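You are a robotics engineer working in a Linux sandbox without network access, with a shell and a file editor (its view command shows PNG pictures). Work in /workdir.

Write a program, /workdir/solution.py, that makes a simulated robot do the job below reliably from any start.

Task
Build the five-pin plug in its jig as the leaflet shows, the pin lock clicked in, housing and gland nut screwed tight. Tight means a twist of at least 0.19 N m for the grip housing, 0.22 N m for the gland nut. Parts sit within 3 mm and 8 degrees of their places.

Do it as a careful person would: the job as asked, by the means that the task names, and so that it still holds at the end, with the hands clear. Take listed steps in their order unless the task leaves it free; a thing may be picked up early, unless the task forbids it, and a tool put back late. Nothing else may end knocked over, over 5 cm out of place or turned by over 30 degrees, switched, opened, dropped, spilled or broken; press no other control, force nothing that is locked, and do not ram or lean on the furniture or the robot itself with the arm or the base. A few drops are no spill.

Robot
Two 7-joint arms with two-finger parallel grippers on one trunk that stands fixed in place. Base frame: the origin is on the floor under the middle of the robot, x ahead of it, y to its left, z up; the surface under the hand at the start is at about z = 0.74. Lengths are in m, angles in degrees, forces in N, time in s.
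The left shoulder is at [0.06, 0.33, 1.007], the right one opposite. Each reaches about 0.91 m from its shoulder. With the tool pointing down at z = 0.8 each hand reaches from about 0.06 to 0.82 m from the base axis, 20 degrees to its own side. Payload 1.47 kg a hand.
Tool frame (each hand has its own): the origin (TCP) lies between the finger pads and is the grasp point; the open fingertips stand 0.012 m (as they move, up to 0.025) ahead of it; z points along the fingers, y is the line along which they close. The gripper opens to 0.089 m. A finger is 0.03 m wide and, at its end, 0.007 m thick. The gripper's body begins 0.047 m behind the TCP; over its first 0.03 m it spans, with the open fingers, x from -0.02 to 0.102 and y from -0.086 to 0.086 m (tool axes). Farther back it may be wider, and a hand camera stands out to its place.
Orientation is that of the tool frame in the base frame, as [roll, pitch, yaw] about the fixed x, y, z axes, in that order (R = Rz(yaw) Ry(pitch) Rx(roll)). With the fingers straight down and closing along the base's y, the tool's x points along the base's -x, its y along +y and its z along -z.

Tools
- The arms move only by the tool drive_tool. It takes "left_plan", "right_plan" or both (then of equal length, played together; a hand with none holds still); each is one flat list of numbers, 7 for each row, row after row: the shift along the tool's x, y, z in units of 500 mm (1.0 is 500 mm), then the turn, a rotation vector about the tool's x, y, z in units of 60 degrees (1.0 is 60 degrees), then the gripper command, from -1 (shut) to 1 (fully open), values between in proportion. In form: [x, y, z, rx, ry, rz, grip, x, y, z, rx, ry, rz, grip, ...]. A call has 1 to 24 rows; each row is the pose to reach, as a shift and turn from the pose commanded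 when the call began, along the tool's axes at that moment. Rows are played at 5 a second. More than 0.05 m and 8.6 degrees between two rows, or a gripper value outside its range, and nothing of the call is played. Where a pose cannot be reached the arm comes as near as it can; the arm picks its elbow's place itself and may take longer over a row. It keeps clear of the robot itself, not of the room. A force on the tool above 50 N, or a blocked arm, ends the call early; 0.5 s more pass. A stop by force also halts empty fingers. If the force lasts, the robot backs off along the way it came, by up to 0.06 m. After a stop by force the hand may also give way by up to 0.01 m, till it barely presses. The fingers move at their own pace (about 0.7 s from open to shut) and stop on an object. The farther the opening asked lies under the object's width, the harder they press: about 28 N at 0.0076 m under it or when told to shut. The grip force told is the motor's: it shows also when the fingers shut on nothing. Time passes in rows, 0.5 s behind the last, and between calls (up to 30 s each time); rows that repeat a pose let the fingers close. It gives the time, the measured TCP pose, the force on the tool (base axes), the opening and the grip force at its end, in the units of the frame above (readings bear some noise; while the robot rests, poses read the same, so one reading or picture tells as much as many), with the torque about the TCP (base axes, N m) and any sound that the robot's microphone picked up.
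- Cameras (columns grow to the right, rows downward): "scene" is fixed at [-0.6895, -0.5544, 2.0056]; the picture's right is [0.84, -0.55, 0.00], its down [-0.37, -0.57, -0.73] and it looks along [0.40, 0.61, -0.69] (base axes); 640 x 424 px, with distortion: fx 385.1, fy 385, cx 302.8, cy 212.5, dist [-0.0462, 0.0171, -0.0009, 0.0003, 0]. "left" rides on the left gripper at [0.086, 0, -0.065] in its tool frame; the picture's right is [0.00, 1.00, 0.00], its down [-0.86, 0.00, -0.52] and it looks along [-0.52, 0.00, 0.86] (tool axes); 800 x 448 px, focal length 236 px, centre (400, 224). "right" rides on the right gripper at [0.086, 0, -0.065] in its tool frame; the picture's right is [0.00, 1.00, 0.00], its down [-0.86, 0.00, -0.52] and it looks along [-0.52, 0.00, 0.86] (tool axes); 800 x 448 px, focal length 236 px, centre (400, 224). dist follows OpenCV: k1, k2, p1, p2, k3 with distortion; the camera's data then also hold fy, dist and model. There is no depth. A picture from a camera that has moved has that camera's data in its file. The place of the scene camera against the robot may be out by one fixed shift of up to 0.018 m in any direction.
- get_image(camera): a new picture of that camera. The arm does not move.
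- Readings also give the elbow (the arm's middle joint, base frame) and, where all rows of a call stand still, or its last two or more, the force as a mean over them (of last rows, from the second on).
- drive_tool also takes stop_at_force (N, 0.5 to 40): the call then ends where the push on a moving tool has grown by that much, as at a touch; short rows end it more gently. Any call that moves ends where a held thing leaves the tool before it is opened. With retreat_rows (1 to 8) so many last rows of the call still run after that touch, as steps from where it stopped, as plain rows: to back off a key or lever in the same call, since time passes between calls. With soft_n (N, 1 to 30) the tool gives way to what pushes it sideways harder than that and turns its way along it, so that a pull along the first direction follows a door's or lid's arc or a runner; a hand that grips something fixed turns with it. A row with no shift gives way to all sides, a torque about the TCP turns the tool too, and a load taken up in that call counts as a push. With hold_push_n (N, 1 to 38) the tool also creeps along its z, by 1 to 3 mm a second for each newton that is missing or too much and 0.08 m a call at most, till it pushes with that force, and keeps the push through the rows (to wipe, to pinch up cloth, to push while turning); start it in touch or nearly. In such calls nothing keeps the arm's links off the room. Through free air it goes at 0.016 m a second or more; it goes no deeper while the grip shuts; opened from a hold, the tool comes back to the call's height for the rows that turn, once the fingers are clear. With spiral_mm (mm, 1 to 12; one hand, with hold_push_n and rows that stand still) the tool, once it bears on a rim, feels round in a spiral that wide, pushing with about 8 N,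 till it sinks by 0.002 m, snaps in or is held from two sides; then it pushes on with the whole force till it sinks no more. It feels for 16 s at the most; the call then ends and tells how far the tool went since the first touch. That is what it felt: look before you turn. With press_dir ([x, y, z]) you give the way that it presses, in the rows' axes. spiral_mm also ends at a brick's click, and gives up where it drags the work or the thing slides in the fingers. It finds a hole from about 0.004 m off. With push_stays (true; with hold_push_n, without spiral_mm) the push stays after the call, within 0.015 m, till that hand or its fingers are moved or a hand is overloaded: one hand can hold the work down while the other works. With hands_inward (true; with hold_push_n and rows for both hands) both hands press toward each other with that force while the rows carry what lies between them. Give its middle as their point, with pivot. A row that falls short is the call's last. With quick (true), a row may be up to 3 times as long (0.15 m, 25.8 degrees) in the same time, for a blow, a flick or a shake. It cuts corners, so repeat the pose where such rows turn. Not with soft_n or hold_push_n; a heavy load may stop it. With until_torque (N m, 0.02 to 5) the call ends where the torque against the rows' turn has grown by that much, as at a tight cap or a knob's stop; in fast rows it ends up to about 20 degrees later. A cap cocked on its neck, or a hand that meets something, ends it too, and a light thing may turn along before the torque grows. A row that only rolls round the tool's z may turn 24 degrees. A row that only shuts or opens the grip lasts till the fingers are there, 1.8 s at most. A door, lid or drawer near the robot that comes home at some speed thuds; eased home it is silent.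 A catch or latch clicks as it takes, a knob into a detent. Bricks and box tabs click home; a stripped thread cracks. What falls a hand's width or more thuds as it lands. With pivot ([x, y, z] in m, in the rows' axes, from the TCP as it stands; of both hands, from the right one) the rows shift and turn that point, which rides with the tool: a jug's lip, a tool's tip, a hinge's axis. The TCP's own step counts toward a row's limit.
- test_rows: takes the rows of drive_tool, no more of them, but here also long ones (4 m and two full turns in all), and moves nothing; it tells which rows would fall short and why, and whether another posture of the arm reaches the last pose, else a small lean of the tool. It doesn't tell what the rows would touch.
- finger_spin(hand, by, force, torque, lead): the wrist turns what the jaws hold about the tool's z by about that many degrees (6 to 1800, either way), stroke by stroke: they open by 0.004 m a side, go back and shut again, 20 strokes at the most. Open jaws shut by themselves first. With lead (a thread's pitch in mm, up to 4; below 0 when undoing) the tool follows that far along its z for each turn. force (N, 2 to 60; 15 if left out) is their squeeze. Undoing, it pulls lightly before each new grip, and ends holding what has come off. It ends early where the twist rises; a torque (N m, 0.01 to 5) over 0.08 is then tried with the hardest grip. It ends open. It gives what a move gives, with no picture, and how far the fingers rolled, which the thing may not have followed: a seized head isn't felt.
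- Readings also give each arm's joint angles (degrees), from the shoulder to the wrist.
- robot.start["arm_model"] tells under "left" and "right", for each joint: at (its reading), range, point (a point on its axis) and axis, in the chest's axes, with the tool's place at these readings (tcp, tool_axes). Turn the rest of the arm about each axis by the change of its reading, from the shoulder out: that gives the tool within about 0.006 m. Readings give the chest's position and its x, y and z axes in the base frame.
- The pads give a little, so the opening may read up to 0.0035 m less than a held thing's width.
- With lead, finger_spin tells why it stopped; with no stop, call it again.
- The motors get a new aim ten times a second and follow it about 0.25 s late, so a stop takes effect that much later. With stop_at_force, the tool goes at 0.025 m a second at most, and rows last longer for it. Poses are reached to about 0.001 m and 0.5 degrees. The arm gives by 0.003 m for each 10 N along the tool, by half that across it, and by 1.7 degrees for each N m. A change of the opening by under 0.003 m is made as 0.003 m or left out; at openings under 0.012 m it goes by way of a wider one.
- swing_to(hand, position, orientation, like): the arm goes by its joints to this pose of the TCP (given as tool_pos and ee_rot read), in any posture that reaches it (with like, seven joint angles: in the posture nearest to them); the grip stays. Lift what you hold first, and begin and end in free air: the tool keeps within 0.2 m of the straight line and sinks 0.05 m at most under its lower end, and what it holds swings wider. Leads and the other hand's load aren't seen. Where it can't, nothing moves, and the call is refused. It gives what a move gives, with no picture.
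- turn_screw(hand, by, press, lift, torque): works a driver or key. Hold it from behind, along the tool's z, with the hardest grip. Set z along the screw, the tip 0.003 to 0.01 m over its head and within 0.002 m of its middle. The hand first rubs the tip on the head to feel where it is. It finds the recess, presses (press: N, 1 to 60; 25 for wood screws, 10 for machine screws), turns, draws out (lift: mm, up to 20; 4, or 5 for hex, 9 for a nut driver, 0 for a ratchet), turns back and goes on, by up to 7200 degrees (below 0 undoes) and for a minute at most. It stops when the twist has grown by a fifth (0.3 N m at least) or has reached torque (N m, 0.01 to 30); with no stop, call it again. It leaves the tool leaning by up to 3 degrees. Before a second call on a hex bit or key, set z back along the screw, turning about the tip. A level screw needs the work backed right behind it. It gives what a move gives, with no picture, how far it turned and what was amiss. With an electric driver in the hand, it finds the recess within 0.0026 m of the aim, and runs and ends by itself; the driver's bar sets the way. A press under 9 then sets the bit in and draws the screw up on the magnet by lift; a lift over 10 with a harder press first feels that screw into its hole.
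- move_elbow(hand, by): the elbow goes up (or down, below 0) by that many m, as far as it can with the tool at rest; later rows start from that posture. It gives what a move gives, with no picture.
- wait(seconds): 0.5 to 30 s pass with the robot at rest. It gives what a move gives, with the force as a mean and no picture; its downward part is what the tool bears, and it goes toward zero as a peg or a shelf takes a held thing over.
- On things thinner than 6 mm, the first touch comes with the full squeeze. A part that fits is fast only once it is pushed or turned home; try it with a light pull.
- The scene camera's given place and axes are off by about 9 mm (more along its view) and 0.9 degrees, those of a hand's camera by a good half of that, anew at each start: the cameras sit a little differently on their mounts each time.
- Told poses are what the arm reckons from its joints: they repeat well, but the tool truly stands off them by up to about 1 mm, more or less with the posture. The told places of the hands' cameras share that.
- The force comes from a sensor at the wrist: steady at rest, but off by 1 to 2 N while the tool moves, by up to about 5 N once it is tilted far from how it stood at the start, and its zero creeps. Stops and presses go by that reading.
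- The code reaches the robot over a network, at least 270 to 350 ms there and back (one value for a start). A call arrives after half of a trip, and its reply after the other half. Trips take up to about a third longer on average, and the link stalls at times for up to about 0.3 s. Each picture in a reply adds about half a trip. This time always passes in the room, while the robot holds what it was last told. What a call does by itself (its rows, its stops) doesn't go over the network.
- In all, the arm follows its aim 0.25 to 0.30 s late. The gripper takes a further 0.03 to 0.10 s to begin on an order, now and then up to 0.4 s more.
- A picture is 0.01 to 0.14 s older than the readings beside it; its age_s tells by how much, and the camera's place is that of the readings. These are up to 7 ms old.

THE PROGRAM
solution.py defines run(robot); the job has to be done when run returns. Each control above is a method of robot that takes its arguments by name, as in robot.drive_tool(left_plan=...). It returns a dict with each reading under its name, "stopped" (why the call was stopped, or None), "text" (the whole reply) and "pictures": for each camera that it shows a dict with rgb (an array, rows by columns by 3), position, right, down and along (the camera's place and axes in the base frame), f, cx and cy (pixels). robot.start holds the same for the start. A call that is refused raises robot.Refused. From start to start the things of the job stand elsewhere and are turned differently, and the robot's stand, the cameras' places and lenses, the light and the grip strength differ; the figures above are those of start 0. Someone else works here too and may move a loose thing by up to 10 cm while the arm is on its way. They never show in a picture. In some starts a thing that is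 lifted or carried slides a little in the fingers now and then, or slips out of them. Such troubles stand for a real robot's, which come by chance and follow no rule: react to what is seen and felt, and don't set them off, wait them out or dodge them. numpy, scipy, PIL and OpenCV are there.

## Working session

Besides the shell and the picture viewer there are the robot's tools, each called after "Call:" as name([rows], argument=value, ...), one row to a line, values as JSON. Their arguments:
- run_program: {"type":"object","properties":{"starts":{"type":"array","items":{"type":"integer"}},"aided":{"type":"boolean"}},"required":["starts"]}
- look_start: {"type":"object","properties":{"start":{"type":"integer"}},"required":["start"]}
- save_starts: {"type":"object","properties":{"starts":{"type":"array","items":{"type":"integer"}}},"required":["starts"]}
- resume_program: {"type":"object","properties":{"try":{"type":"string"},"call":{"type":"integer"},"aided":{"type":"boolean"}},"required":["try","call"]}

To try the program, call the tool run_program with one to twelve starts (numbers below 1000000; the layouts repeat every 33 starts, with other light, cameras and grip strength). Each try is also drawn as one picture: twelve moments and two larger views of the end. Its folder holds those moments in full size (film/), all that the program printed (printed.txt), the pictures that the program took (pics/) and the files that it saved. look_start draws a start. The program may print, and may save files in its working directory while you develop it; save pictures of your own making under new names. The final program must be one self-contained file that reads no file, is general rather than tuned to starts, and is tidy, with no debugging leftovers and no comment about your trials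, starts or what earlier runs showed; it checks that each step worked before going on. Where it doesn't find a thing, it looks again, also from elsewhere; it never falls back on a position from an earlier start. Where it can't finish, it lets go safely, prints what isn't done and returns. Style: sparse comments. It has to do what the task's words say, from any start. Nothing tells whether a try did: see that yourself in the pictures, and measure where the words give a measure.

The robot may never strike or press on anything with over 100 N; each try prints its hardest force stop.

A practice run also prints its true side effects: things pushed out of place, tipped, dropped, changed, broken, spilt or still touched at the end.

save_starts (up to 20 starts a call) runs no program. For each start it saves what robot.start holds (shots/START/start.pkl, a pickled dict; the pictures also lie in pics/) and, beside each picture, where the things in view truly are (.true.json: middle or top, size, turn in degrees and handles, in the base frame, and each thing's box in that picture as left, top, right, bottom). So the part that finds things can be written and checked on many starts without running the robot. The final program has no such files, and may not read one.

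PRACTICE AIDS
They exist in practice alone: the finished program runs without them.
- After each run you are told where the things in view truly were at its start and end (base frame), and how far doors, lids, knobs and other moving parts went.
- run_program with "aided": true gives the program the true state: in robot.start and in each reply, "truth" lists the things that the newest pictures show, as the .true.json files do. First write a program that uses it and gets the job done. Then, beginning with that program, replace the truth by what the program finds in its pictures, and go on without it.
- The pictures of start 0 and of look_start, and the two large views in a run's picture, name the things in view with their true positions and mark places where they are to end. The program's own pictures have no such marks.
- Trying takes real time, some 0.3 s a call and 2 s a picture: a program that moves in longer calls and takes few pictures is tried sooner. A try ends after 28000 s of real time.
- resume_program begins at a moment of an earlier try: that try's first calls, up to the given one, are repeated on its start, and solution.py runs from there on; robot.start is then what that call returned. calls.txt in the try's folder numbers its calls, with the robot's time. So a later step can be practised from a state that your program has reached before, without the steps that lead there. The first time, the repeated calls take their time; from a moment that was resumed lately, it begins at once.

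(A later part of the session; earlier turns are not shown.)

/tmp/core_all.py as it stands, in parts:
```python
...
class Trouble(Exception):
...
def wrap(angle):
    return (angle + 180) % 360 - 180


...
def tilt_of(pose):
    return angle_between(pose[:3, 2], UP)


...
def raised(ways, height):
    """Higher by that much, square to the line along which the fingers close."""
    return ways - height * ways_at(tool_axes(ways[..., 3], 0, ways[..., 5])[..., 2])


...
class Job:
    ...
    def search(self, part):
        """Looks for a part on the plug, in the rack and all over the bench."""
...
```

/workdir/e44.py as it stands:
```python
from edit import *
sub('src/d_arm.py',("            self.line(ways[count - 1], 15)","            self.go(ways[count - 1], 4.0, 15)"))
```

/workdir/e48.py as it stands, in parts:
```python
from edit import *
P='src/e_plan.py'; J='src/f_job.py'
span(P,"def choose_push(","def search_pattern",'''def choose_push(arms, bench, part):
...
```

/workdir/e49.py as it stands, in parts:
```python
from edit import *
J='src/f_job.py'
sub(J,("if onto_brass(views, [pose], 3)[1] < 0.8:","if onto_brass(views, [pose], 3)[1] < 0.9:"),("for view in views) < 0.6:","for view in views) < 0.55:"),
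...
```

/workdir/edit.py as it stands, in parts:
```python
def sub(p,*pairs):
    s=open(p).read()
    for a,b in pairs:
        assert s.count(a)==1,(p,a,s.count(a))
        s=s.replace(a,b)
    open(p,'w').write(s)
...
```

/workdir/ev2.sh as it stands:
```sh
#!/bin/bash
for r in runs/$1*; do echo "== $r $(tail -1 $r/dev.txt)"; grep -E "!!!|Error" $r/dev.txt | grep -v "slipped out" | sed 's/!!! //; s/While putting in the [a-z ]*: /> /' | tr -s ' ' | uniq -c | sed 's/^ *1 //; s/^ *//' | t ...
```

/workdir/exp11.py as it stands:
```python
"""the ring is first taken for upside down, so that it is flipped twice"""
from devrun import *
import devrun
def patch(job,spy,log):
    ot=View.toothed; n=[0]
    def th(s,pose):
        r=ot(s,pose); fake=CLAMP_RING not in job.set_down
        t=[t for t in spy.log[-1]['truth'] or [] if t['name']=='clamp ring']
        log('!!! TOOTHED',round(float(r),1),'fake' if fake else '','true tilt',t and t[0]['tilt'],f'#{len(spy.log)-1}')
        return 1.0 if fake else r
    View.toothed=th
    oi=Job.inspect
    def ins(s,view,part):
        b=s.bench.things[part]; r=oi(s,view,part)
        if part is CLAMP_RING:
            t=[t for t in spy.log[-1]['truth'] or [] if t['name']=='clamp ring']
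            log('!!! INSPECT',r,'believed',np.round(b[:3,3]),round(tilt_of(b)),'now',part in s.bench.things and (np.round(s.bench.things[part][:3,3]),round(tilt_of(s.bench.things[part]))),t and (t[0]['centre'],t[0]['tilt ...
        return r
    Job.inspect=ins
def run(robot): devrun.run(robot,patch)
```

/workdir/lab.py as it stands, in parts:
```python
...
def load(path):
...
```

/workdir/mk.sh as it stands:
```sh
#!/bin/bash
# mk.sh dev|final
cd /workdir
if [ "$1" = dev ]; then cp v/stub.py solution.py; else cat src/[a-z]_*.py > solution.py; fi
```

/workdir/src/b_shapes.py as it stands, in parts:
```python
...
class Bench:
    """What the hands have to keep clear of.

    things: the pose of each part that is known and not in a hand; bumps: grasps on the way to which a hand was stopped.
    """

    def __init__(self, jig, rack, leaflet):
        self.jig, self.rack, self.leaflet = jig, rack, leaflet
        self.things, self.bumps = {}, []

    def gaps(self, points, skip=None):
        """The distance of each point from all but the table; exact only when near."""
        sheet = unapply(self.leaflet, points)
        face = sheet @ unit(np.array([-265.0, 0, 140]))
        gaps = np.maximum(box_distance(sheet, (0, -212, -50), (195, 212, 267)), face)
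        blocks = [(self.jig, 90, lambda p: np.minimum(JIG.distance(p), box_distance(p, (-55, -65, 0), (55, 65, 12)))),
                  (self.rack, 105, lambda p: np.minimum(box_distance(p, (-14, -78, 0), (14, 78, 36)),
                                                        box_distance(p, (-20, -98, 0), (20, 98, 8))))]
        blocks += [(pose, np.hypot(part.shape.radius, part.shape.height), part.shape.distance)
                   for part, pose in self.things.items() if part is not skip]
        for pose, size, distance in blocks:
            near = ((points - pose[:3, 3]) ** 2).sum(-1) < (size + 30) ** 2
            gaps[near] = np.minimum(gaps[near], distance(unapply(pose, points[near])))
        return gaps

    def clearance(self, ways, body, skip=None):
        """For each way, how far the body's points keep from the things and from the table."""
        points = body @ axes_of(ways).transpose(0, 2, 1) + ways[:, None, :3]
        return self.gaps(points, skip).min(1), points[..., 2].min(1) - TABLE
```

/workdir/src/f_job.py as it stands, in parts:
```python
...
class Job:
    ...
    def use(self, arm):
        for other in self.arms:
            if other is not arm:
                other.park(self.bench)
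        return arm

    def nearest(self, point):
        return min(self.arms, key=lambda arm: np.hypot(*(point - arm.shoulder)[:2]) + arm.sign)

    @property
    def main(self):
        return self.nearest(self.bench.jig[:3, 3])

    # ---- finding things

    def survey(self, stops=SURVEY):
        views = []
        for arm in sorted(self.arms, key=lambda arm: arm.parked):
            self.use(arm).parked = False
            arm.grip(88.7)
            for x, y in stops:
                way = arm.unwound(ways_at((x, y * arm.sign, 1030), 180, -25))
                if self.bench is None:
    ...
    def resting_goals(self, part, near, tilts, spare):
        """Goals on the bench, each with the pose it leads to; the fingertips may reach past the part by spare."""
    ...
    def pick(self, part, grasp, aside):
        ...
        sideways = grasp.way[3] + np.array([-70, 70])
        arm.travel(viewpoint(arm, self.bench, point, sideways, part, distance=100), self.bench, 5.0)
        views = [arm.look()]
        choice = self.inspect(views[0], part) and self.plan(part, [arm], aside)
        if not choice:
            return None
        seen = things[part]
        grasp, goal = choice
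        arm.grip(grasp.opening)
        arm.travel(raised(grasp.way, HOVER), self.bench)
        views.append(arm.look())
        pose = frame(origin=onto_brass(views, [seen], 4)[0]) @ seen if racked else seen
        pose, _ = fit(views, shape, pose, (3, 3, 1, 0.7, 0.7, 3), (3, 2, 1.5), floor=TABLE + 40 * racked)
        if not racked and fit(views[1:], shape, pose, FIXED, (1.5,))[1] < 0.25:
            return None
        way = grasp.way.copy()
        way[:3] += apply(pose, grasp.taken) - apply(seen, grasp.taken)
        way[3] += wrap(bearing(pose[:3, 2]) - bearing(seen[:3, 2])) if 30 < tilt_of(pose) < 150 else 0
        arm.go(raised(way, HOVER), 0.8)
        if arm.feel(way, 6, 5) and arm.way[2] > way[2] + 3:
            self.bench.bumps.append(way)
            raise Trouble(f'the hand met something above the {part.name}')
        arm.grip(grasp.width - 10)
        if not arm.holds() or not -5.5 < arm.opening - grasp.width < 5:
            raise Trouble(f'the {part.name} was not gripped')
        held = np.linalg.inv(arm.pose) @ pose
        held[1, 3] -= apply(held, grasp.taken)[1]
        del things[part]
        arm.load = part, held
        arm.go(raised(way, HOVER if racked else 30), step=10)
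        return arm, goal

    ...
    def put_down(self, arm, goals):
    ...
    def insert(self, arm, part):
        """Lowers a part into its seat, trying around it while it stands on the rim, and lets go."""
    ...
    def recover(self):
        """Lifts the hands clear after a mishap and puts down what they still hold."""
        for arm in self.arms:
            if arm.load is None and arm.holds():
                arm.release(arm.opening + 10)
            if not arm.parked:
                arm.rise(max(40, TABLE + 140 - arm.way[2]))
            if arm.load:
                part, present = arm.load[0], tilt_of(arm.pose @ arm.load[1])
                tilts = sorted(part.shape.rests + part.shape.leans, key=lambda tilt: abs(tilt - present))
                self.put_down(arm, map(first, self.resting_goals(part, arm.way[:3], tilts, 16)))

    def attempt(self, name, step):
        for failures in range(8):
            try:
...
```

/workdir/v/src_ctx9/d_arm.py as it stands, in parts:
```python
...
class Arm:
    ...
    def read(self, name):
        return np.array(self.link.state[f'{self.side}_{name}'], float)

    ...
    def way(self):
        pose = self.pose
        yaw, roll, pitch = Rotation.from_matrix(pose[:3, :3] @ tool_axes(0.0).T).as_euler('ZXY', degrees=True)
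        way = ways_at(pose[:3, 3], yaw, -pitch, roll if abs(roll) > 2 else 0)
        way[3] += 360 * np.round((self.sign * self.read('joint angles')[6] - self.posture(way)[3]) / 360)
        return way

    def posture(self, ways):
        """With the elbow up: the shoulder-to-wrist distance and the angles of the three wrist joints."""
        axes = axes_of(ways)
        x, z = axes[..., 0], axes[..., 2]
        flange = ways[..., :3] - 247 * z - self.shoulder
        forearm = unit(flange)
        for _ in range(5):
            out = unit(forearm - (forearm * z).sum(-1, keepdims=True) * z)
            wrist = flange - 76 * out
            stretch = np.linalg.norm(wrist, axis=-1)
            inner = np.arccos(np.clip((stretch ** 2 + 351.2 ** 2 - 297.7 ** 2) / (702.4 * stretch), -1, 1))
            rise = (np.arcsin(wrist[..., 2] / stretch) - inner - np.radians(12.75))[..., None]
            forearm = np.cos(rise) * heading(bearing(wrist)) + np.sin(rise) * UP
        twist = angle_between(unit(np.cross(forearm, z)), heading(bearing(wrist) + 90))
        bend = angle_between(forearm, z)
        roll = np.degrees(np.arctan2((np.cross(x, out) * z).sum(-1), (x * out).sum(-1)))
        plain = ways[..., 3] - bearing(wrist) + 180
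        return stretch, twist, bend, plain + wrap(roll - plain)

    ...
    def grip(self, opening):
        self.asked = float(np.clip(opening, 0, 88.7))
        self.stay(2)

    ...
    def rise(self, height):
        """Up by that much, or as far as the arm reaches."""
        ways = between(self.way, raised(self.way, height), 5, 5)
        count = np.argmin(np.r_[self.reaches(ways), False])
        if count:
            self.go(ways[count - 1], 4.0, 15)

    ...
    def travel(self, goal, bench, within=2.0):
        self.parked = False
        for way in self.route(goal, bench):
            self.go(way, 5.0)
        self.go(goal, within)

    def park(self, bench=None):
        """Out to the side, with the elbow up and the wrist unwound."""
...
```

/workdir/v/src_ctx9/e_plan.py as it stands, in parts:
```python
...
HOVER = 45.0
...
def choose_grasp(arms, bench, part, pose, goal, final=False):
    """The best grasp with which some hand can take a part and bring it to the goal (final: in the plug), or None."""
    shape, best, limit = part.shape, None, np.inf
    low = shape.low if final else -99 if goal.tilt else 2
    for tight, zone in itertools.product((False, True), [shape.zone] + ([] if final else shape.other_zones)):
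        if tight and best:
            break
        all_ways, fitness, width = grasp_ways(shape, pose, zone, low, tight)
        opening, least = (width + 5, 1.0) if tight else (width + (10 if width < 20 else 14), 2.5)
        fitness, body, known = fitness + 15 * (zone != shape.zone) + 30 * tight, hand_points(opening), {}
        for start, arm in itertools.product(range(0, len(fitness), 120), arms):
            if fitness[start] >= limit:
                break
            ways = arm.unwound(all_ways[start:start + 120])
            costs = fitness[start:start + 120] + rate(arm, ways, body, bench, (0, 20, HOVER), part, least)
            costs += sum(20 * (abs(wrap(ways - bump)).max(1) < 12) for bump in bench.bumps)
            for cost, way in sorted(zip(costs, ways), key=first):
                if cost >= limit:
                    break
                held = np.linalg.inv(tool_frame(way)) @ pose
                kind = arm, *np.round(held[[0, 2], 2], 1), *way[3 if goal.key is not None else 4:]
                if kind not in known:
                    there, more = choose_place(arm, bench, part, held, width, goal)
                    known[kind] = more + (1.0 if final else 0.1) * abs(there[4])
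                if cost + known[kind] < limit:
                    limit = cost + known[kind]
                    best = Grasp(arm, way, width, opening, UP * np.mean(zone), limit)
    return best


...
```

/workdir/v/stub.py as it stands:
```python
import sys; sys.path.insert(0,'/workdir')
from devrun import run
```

```bash
cd /workdir && python3 - <<'EOF'
from edit import *
sub('src/d_arm.py',("""    def posture(self, ways):""",'''    @property
    def wound(self):
        """The arm picks its elbow's place itself, and can so drift toward the ends of its shoulder joints."""
        return abs(self.read('joint angles')[[0, 2]]).max() > 100

    def posture(self, ways):'''))
sub('src/f_job.py',("""            if other is not arm:
                other.park(self.bench)""","""            if other is not arm or other.wound:
                other.park(self.bench)"""),
("""            if not arm.parked:
                arm.rise(max(40, TABLE + 140 - arm.way[2]))
            if arm.load:
                part, present = arm.load[0], tilt_of(arm.pose @ arm.load[1])
                tilts = sorted(part.shape.rests + part.shape.leans, key=lambda tilt: abs(tilt - present))
                self.put_down(arm, map(first, self.resting_goals(part, arm.way[:3], tilts, 16)))
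""","""            if not arm.parked:
                with suppress(Trouble):
                    arm.rise(max(40, TABLE + 140 - arm.way[2]))
            if arm.load:
                part, present = arm.load[0], tilt_of(arm.pose @ arm.load[1])
                tilts = sorted(part.shape.rests + part.shape.leans, key=lambda tilt: abs(tilt - present))
                goals = map(first, self.resting_goals(part, arm.way[:3], tilts, 16))
                self.put_down(self.use(arm), goals)
"""),
("""        arm.grip(grasp.opening)
        arm.travel(raised(grasp.way, HOVER), self.bench)
""","""        arm.grip(grasp.opening)
        self.bench.unreached.append(grasp.way)
        arm.travel(raised(grasp.way, HOVER), self.bench)
"""),
("""            self.bench.bumps.append(way)
            raise Trouble(f'the hand met something above the {part.name}')
""","""            raise Trouble(f'the hand met something above the {part.name}')
        self.bench.unreached.pop()
"""))
sub('src/b_shapes.py',("bumps: grasps on the way to which a hand was stopped.","unreached: grasps that a hand did not get to."),
("self.things, self.bumps = {}, []","self.things, self.unreached = {}, []"))
sub('src/e_plan.py',("sum(20 * (abs(wrap(ways - bump)).max(1) < 12) for bump in bench.bumps)","sum(20 * (abs(wrap(ways - way)).max(1) < 12) for way in bench.unreached)"))
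EOF
grep -n "bump" src/*.py; awk 'length>120' src/*.py; cat exp7.py exp9.py; cat > solution.py <<'EOF'
import sys; sys.path.insert(0,'/workdir')
from exp11 import run
EOF
```

```text
"""pin drops only"""
from devrun import *
import devrun,exp3
exp3.SPARE=lambda p:p is FRONT_SHELL; exp3.SPAN=(1.2,4.2)
def patch(job,spy,log):
    exp3.patch(job,spy,log)
    os_=Job.steps
    Job.steps=lambda s:os_(s)[:8]
    oc=Link.call
def run(robot): devrun.run(robot,patch)
"""drops of all but the pins"""
import exp3
exp3.SPARE=lambda p:p.is_pin
run=exp3.run
```

Call:
run_program(starts=[3,18], aided=true)

```text
start 3: the program ran to its end; ended at 1309 s after 513 calls; force stops 0; side effects: none; picture: runs/058_start3/film.png
truly, at the start (base frame, m): front shell middle [0.812, 0.22, 0.774], turned 19.0 degrees; brass pin middle [0.7, 0.17, 0.783], turned -90.0 degrees; brass pin middle [0.7, 0.14, 0.783], turned -90.0 degrees; green-banded earth pin middle [0.7, 0.11, 0.785], turned -90.0 degrees; brass pin middle [0.7, 0.08, 0.783], turned -90.0 degrees; brass pin middle [0.7, 0.05, 0.783], turned -90.0 degrees; cord seal middle [0.602, -0.249, 0.75], turned 71.0 degrees; clamp ring middle [0.645, -0.433, 0.747], turned -166.0 degrees; pin lock middle [0.563, -0.339, 0.76], turned -101.0 degrees; grip housing middle [0.749, -0.148, 0.766], turned 69.0 degrees; gland nut middle [0.753, -0.026, 0.756], turned -18.0 degrees; leaflet middle [0.913, -0.159, 0.873], turned -91.0 degrees
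truly, at the end (base frame, m): front shell middle [0.628, -0.1, 0.786], turned -89.0 degrees; brass pin middle [0.624, -0.086, 0.797], turned -101.0 degrees; brass pin middle [0.641, -0.091, 0.797], turned -42.0 degrees; green-banded earth pin middle [0.615, -0.1, 0.794], turned -43.0 degrees; brass pin middle [0.642, -0.109, 0.797], turned -118.0 degrees; brass pin middle [0.625, -0.114, 0.797], turned -51.0 degrees; cord seal middle [0.63, -0.1, 0.908], turned 67.0 degrees; pin lock middle [0.63, -0.1, 0.833], turned -89.0 degrees; grip housing middle [0.63, -0.1, 0.855], turned 95.0 degrees; gland nut middle [0.63, -0.1, 0.909], turned -12.0 degrees; two-way adapter middle [0.568, 0.771, 0.749], turned 10.0 degrees

start 18: the program ran to its end; ended at 1148 s after 457 calls; force stops 0; side effects: none; picture: runs/058_start18/film.png
truly, at the start (base frame, m): front shell middle [0.539, 0.25, 0.774], turned -130.0 degrees; brass pin middle [0.7, 0.37, 0.783], turned -90.0 degrees; brass pin middle [0.7, 0.34, 0.783], turned -90.0 degrees; green-banded earth pin middle [0.7, 0.31, 0.785], turned -90.0 degrees; brass pin middle [0.7, 0.28, 0.783], turned -90.0 degrees; brass pin middle [0.7, 0.25, 0.783], turned -90.0 degrees; cord seal middle [0.466, -0.137, 0.75], turned -51.0 degrees; clamp ring middle [0.528, 0.005, 0.747], turned 70.0 degrees; pin lock middle [0.643, 0.23, 0.76], turned -117.0 degrees; grip housing middle [0.645, -0.074, 0.766], turned -107.0 degrees; gland nut middle [0.551, -0.31, 0.756], turned -162.0 degrees
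truly, at the end (base frame, m): front shell middle [0.628, 0.1, 0.786], turned -91.0 degrees; cord seal middle [0.63, 0.1, 0.908], turned -35.0 degrees; grip housing middle [0.63, 0.1, 0.855], turned 127.0 degrees; gland nut middle [0.63, 0.1, 0.909], turned -67.0 degrees; scrap tray middle [0.64, -0.58, 0.755], turned -90.0 degrees
```

```bash
cd /workdir && for r in runs/058_*; do echo == $r; grep -E "!!!|swing" $r/dev.txt | grep -v INSPECT | tr -s ' ' | sed 's/array//; s/F\[.*q/q/' | cut -c1-120; done; python3 - <<'EOF'
import glob,re,numpy as np
for f in sorted(glob.glob('/workdir/runs/058*/dev.txt')):
    q=np.array([list(map(int,m[1].split(','))) for l in open(f) if (m:=re.search(r'\. t[\d.]+ [lr] .* q([-\d,]+)',l))])
    print(f,abs(q[4:]).max(0))
EOF
cat verify.py
```

```text
== runs/058_start18
 . t3.9 l swing n0 [ 359.7 580.1 1050. -139.9 -0.2 0. ] q-38,-17,-2,121,0,76,1 
 . t7.7 r swing n0 [ 359.3 -580.7 1049.8 -220.2 0.2 0. ] q-37,-17,-2,121,-1,76,1 
 . t25.8 l swing n0 [ 359.8 580.4 1049.6 -139.7 -0. 0. ] q-38,-17,-1,121,0,76,1 
 . t77.0 r swing n0 [ 360.5 -579.4 1050.4 -219.9 -0.2 0. ] q-38,-17,-1,121,0,76,1 
!!! TOOTHED 5.8 fake true tilt 0 #72
!!! TOOTHED 4.0 fake true tilt 0 #73
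!!! TOOTHED 0.9 true tilt [] #79
 . t826.1 l swing n0 [ 359.7 580.1 1050.4 -140. 0.1 0. ] q-39,-17,-1,121,0,76,0 
!!! TOOTHED 0.7 true tilt [] #80
!!! TOOTHED 8.7 true tilt 0 #86
 . t961.5 l swing n0 [ 360.6 579.6 1050. -140. -0.1 0. ] q-39,-17,0,121,0,76,0 
 . t980.3 l swing n0 [ 359.9 580. 1049.9 -140. -0.3 0. ] q-38,-18,-1,121,0,76,0 
 . t1147.4 l swing n0 [ 360.1 580.7 1049.6 -140. -0.1 0. ] q-38,-17,-2,121,0,76,0 
== runs/058_start3
 . t3.8 r swing n0 [ 359.6 -579.9 1049.9 -220.1 -0.1 0. ] q-39,-17,-1,121,0,76,0 
 . t7.8 l swing n0 [ 360. 580.2 1050.3 -139.8 -0. 0. ] q-38,-17,-2,121,0,76,1 
 . t26.0 l swing n0 [ 360.2 580.3 1050.5 -139.9 -0.2 0. ] q-38,-17,-1,121,0,76,0 
 . t72.2 r swing n0 [ 359.8 -579.8 1049.8 -219.8 -0.1 0. ] q-38,-17,-1,121,0,76,0 
 . t223.2 r swing n0 [ 360.4 -580.5 1050.3 -220.2 -0.2 0. ] q-39,-17,-1,121,0,76,0 
 . t286.3 r swing n0 [ 359.6 -580.2 1050.1 -219.8 -0.1 0. ] q-39,-17,-1,121,0,76,0 
 . t347.9 r swing n0 [ 359.6 -580. 1050.1 -220.2 -0.1 0. ] q-39,-17,-1,121,0,76,1 
 . t408.5 r swing n0 [ 359.9 -580.5 1050. -219.8 -0. 0. ] q-39,-17,-1,121,0,76,0 
 . t469.0 r swing n0 [ 359.7 -580.1 1049.9 -220.1 -0. 0. ] q-39,-17,-1,121,0,76,0 
 . t515.7 l swing n0 [ 359.3 579.8 1050.6 -140.2 0.1 0. ] q-39,-17,-1,121,0,77,0 
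!!! TOOTHED 6.3 fake true tilt 0 #81
!!! TOOTHED 4.8 fake true tilt 0 #82
!!! TOOTHED 1.3 true tilt [] #88
!!! TOOTHED 1.0 true tilt [] #89
!!! TOOTHED 2.6 true tilt 0 #95
/workdir/runs/058_start18/dev.txt [153  79 132 149  73 111 166]
/workdir/runs/058_start3/dev.txt [137  79 122 148  75 106 153]
"""last look at the pins, the seal and the ring of each run"""
from lab import *
import re,os
from PIL import Image
ims=[]
for run in sorted(glob.glob(f'runs/{sys.argv[1]}_*')):
    P=[]
    for f in sorted(glob.glob(run+'/pics/*t.json')):
        if f.split('/')[-1][:3]=='000': continue
        p=json.load(open(f)); C=Rotation.from_matrix(np.array([p['right'],p['down'],p['along']]).T).as_matrix()
        T=frame(C,np.array(p['position'])*1e3)@np.linalg.inv(Arm_told); P.append((f,p,T,apply(T,np.array([8,0,75.]))))
    jig=np.round(P[-1][3]/10)*10
    def last(z,tol):
        c=[r for r in P if np.hypot(*(r[3]-jig)[:2])<20 and abs(r[3][2]-z)<tol]
        return c
    for c,z,r in ((last(847,3),830,42),(last(914.5,2.2),912,28)):
        c=c[-1] if z<900 else ([x for x in c if x[0]<P[-5][0]] or c)[-1]
        f,p,T,_=c; p['rgb']=np.array(Image.open(f[:-4]+'png').convert('RGB'))
        v=View(types.SimpleNamespace(mount=Arm_told,gain=np.ones(3,np.float32)),p,T,70); v.rgb=p['rgb']
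        im=crop(v,np.r_[jig[:2],z],r=r,size=190).copy(); cv2.putText(im,run[-3:],(3,15),0,0.5,(0,0,0),1); ims.append(im)
sheet(ims,8)
```

```bash
cd /workdir && cat > solution.py <<'EOF'
import sys; sys.path.insert(0,'/workdir')
from exp9 import run
EOF
```

```text
(no output)
```

Call:
run_program(starts=[4,9,14,21,23,29], aided=true)

```text
start 4: the program ran to its end; ended at 2002 s after 882 calls; force stops 0; side effects: none; picture: runs/059_start4/film.png
truly, at the start (base frame, m): front shell middle [0.791, 0.277, 0.774], turned 120.0 degrees; brass pin middle [0.7, 0.22, 0.783], turned -90.0 degrees; brass pin middle [0.7, 0.19, 0.783], turned -90.0 degrees; green-banded earth pin middle [0.7, 0.16, 0.785], turned -90.0 degrees; brass pin middle [0.7, 0.13, 0.783], turned -90.0 degrees; brass pin middle [0.7, 0.1, 0.783], turned -90.0 degrees; cord seal middle [0.709, -0.396, 0.75], turned -7.0 degrees; clamp ring middle [0.527, -0.337, 0.747], turned 72.0 degrees; pin lock middle [0.752, -0.007, 0.76], turned -54.0 degrees; grip housing middle [0.729, -0.107, 0.766], turned 115.0 degrees; gland nut middle [0.685, -0.333, 0.756], turned -21.0 degrees; two-way adapter middle [0.568, 0.821, 0.749], turned 10.0 degrees; brown mailer right inner wall middle [0.483, 0.956, 0.741], turned to 0.0 degrees (shut 90.0, open 0.0); brown mailer right wall top middle [0.483, 0.99, 0.741], turned to 0.0 degrees (shut 90.0, open 0.0)
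truly, at the end (base frame, m): front shell middle [0.628, -0.05, 0.786], turned -89.0 degrees; cord seal middle [0.629, -0.05, 0.908], turned 115.0 degrees; clamp ring middle [0.629, -0.049, 0.914], turned 75.0 degrees; grip housing middle [0.63, -0.05, 0.855], turned -154.0 degrees; gland nut middle [0.63, -0.05, 0.909], turned -31.0 degrees; two-way adapter middle [0.568, 0.821, 0.749], turned 10.0 degrees; scrap tray middle [0.64, -0.73, 0.755], turned -90.0 degrees
truly, parts that move: brown mailer right inner wall turns from 90 (shut) to 0 (open) degrees: 0 at the start, 0 to 0 on the way, 0 at the end; brown mailer right wall top turns from 90 (shut) to 0 (open) degrees: 0 at the start, 0 to 0 on the way, 0 at the end; brown mailer right front ear turns from 90 (shut) to 0 (open) degrees: -0 at the start, -0 to -0 on the way, -0 at the end; brown mailer right outer wall turns from 90 (shut) to 0 (open) degrees: -0 at the start, -0 to -0 on the way, -0 at the end

start 9: the program ran to its end; ended at 1406 s after 607 calls; force stops 0; side effects: none; picture: runs/059_start9/film.png
truly, at the start (base frame, m): front shell middle [0.509, 0.094, 0.774], turned -71.0 degrees; brass pin middle [0.7, 0.22, 0.783], turned -90.0 degrees; brass pin middle [0.7, 0.19, 0.783], turned -90.0 degrees; green-banded earth pin middle [0.7, 0.16, 0.785], turned -90.0 degrees; brass pin middle [0.7, 0.13, 0.783], turned -90.0 degrees; brass pin middle [0.7, 0.1, 0.783], turned -90.0 degrees; cord seal middle [0.505, -0.403, 0.75], turned -139.0 degrees; clamp ring middle [0.549, -0.23, 0.747], turned -166.0 degrees; pin lock middle [0.719, -0.319, 0.76], turned 112.0 degrees; grip housing middle [0.675, -0.46, 0.766], turned -20.0 degrees; gland nut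 middle [0.75, 0.017, 0.756], turned 176.0 degrees; two-way adapter middle [0.568, 0.821, 0.749], turned 10.0 degrees; leaflet middle [0.916, -0.057, 0.873], turned -90.0 degrees
truly, at the end (base frame, m): front shell middle [0.628, -0.05, 0.786], turned -91.0 degrees; clamp ring middle [0.629, -0.05, 0.914], turned -154.0 degrees; grip housing middle [0.63, -0.05, 0.855], turned -78.0 degrees; gland nut middle [0.63, -0.05, 0.909], turned 162.0 degrees; two-way adapter middle [0.568, 0.821, 0.749], turned 10.0 degrees; scrap tray middle [0.64, -0.73, 0.755], turned -90.0 degrees

start 14: the program ran to its end; ended at 1829 s after 786 calls; force stops 0; side effects: none; picture: runs/059_start14/film.png
truly, at the start (base frame, m): front shell middle [0.811, 0.292, 0.774], turned 47.0 degrees; brass pin middle [0.7, 0.27, 0.783], turned -90.0 degrees; brass pin middle [0.7, 0.24, 0.783], turned -90.0 degrees; green-banded earth pin middle [0.7, 0.21, 0.785], turned -90.0 degrees; brass pin middle [0.7, 0.18, 0.783], turned -90.0 degrees; brass pin middle [0.7, 0.15, 0.783], turned -90.0 degrees; cord seal middle [0.613, -0.273, 0.75], turned -94.0 degrees; clamp ring middle [0.755, -0.301, 0.747], turned -172.0 degrees; pin lock middle [0.485, -0.082, 0.76], turned -64.0 degrees; grip housing middle [0.739, -0.169, 0.766], turned 108.0 degrees; gland nut middle [0.591, -0.209, 0.756], turned -18.0 degrees
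truly, at the end (base frame, m): front shell middle [0.628, 0.0, 0.786], turned -89.0 degrees; cord seal middle [0.63, 0.0, 0.908], turned -166.0 degrees; clamp ring middle [0.629, 0.0, 0.914], turned -178.0 degrees; grip housing middle [0.63, 0.0, 0.855], turned -64.0 degrees; gland nut middle [0.63, 0.0, 0.909], turned -31.0 degrees

start 21: the program ran to its end; ended at 1975 s after 977 calls; force stops 0; side effects: none; picture: runs/059_start21/film.png
truly, at the start (base frame, m): front shell middle [0.651, 0.274, 0.774], turned 142.0 degrees; brass pin middle [0.7, 0.17, 0.783], turned -90.0 degrees; brass pin middle [0.7, 0.14, 0.783], turned -90.0 degrees; green-banded earth pin middle [0.7, 0.11, 0.785], turned -90.0 degrees; brass pin middle [0.7, 0.08, 0.783], turned -90.0 degrees; brass pin middle [0.7, 0.05, 0.783], turned -90.0 degrees; cord seal middle [0.521, -0.304, 0.75], turned -64.0 degrees; clamp ring middle [0.575, -0.329, 0.747], turned 86.0 degrees; pin lock middle [0.699, -0.318, 0.76], turned -72.0 degrees; grip housing middle [0.516, -0.191, 0.766], turned 101.0 degrees; gland nut middle [0.449, -0.032, 0.756], turned -179.0 degrees
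truly, at the end (base frame, m): front shell middle [0.628, -0.1, 0.786], turned -90.0 degrees; cord seal middle [0.631, -0.1, 0.908], turned -106.0 degrees; clamp ring middle [0.632, -0.1, 0.914], turned 104.0 degrees; grip housing middle [0.63, -0.1, 0.855], turned -82.0 degrees; two-way adapter middle [0.568, 0.771, 0.749], turned 10.0 degrees
truly, parts that move: brown mailer right inner wall turns from 90 (shut) to 0 (open) degrees: 0 at the start, 0 to 0 on the way, 0 at the end

start 23: the program ran to its end; ended at 1630 s after 694 calls; force stops 0; side effects: none; picture: runs/059_start23/film.png
truly, at the start (base frame, m): front shell middle [0.599, 0.213, 0.774], turned 102.0 degrees; brass pin middle [0.7, 0.27, 0.783], turned -90.0 degrees; brass pin middle [0.7, 0.24, 0.783], turned -90.0 degrees; green-banded earth pin middle [0.7, 0.21, 0.785], turned -90.0 degrees; brass pin middle [0.7, 0.18, 0.783], turned -90.0 degrees; brass pin middle [0.7, 0.15, 0.783], turned -90.0 degrees; cord seal middle [0.387, -0.064, 0.75], turned -16.0 degrees; clamp ring middle [0.66, -0.318, 0.747], turned 35.0 degrees; pin lock middle [0.753, 0.008, 0.76], turned -100.0 degrees; grip housing middle [0.649, -0.205, 0.766], turned -155.0 degrees; gland nut middle [0.737, -0.107, 0.756], turned 64.0 degrees
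truly, at the end (base frame, m): front shell middle [0.628, 0.0, 0.786], turned -89.0 degrees; cord seal middle [0.63, 0.0, 0.908], turned 8.0 degrees; clamp ring middle [0.63, 0.0, 0.914], turned 38.0 degrees; grip housing middle [0.63, 0.0, 0.855], turned 75.0 degrees; gland nut middle [0.63, 0.0, 0.909], turned 97.0 degrees; scrap tray middle [0.64, -0.68, 0.755], turned -90.0 degrees

start 29: the program ran to its end; ended at 1506 s after 662 calls; force stops 0; side effects: none; picture: runs/059_start29/film.png
truly, at the start (base frame, m): front shell middle [0.627, 0.245, 0.774], turned -59.0 degrees; brass pin middle [0.7, 0.22, 0.783], turned -90.0 degrees; brass pin middle [0.7, 0.19, 0.783], turned -90.0 degrees; green-banded earth pin middle [0.7, 0.16, 0.785], turned -90.0 degrees; brass pin middle [0.7, 0.13, 0.783], turned -90.0 degrees; brass pin middle [0.7, 0.1, 0.783], turned -90.0 degrees; cord seal middle [0.759, -0.247, 0.75], turned -173.0 degrees; clamp ring middle [0.649, -0.285, 0.747], turned 75.0 degrees; pin lock middle [0.735, -0.157, 0.76], turned 100.0 degrees; grip housing middle [0.726, -0.458, 0.766], turned -4.0 degrees; gland nut middle [0.612, -0.418, 0.756], turned 75.0 degrees; two-way adapter middle [0.568, 0.821, 0.749], turned 10.0 degrees
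truly, at the end (base frame, m): front shell middle [0.628, -0.05, 0.786], turned -89.0 degrees; cord seal middle [0.63, -0.05, 0.908], turned 26.0 degrees; clamp ring middle [0.63, -0.05, 0.914], turned 87.0 degrees; grip housing middle [0.63, -0.05, 0.855], turned 146.0 degrees; gland nut middle [0.63, -0.05, 0.909], turned 175.0 degrees; two-way adapter middle [0.568, 0.821, 0.749], turned 10.0 degrees; scrap tray middle [0.64, -0.73, 0.755], turned -90.0 degrees
```

```bash
cd /workdir && ./ev2.sh 059
```

```text
== runs/059_start14 real 848
front shell [101. 172. 164.];→[237. 179. 34.] tilt 180 yaw 161.0 #24;> the pin lock was not gripped
pin lock [-97. -24. 143.];→[-137. -13. 20.] tilt 0 yaw -78.0 #86
grip housing [ 29. -386. 117.];→[ 32. -355. 26.] tilt 99 yaw 64.0 #104
cord seal [-20. -11. 216.];→[-73. -33. 12.] tilt 90 yaw -74.0 #127
clamp ring [ 102. -248. 92.];→[ 119. -292. 7.] tilt 0 yaw -168.0 #154
gland nut [ -52. -100. 178.];→[ -49. -135. 16.] tilt 0 yaw -17.0 #172;

== runs/059_start21 real 1017
front shell [ 11. 337. 87.];→[ 14. 360. 34.] tilt 0 yaw 155.0 #24
pin lock [ 2. 1. 148.];→[ 0. 0. 94.] tilt 0 yaw -91.0 #68
grip housing [-188. -287. 103.];→[-211. -237. 26.] tilt 99 yaw 158.0 #72
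cord seal [ 1. -0. 208.];→[ 0. -1. 168.] tilt 0 yaw -66.0 #96
clamp ring [-22. -10. 227.];→[-253. -204. 16.] tilt 90 yaw -167.0 #100
gland nut [-22. -9. 229.];→[-525. -57. -674.] tilt 90 yaw -169.0 #134;7 > the gland nut was not found;GAVE UP putting in the gland nut;Not done: putting in the gland nut, tightening the gland nut;

== runs/059_start23 real 717
front shell [-30. 197. 98.];→[-32. 213. 34.] tilt 0 yaw 103.0 #24
pin lock [ 16. 12. 157.];→[156. 21. 14.] tilt 118 yaw -81.0 #67
grip housing [ -20. -184. 75.];→[ 33. -248. 26.] tilt 99 yaw -77.0 #89
cord seal [-196. -39. 104.];→[-243. -64. 10.] tilt 0 yaw -14.0 #112
clamp ring [ 17. -203. 126.];→[ 23. -256. 7.] tilt 0 yaw 39.0 #130
gland nut [ 63. -121. 185.];→[ 79. -117. 16.] tilt 0 yaw 70.0 #148;

== runs/059_start29 real 748
front shell [ 1. -1. 90.];→[ 0. 0. 50.] tilt 4 yaw -90.0 #25
pin lock [ 96. -96. 120.];→[ 106. -107. 20.] tilt 0 yaw 94.0 #54
grip housing [ -65. -362. 73.];→[ -80. -373. 26.] tilt 99 yaw -155.0 #73
cord seal [ 42. -66. 185.];→[ 71. -127. 12.] tilt 90 yaw -156.0 #96
clamp ring [ 1. 1. 216.];→[ 0. 0. 174.] tilt 0 yaw 87.0 #121
gland nut [ -4. -61. 219.];→[ -8. -110. 16.] tilt 0 yaw 89.0 #125;

== runs/059_start4 real 934
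front shell [ -7. 235. 119.];→[-58. 144. 34.] tilt 180 yaw 156.0 #24
pin lock [ 31. 6. 174.];→[152. 24. 26.] tilt 19 yaw -94.0 #73
grip housing [ 17. -6. 157.];→[108. 130. 26.] tilt 100 yaw 166.0 #94
cord seal [ 40. -174. 158.];→[ 51. -229. 10.] tilt 0 yaw 15.0 #205
clamp ring [ -85. -234. 91.];→[-103. -284. 7.] tilt 0 yaw 77.0 #222
gland nut [ 0. -0. 219.];→[ 0. 0. 178.] tilt 0 yaw -17.0 #240;

== runs/059_start9 real 674
front shell [ 0. 1. 99.];→[-9. -1. 58.] tilt 15 yaw -89.0 #24
pin lock [ 68. -206. 103.];→[ 77. -229. 20.] tilt 0 yaw 136.0 #60
grip housing [ -21. -319. 58.];→[ -17. -318. 26.] tilt 99 yaw -146.0 #77
cord seal [-115. -295. 94.];→[-131. -373. 12.] tilt 90 yaw 157.0 #100
clamp ring [ -76. -138. 112.];→[ -81. -180. 7.] tilt 0 yaw -164.0 #122
gland nut [ -2. 1. 214.];→[ -0. -0. 178.] tilt 0 yaw 173.0 #141;
```

```bash
cd /workdir && ./mk.sh final && python3 -m py_compile solution.py && (python3 -m pyflakes solution.py || true) && awk 'length>120' solution.py && grep -n "#" solution.py | grep -v -- "----" ; grep -n -E "open\(|pickle|truth|import" solution.py; cp solution.py v/cand4.py; wc -l solution.py
```

```text
1426:            # Things seldom swivel or slide upward, and glints on a pin mimic small shifts.
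6:import heapq
7:import itertools
8:from contextlib import suppress
9:from functools import partial
10:from typing import NamedTuple
12:import cv2
13:import numpy as np
14:from scipy.optimize import least_squares
15:from scipy.spatial.transform import Rotation
1671 solution.py
python3.13: No module named pyflakes
```

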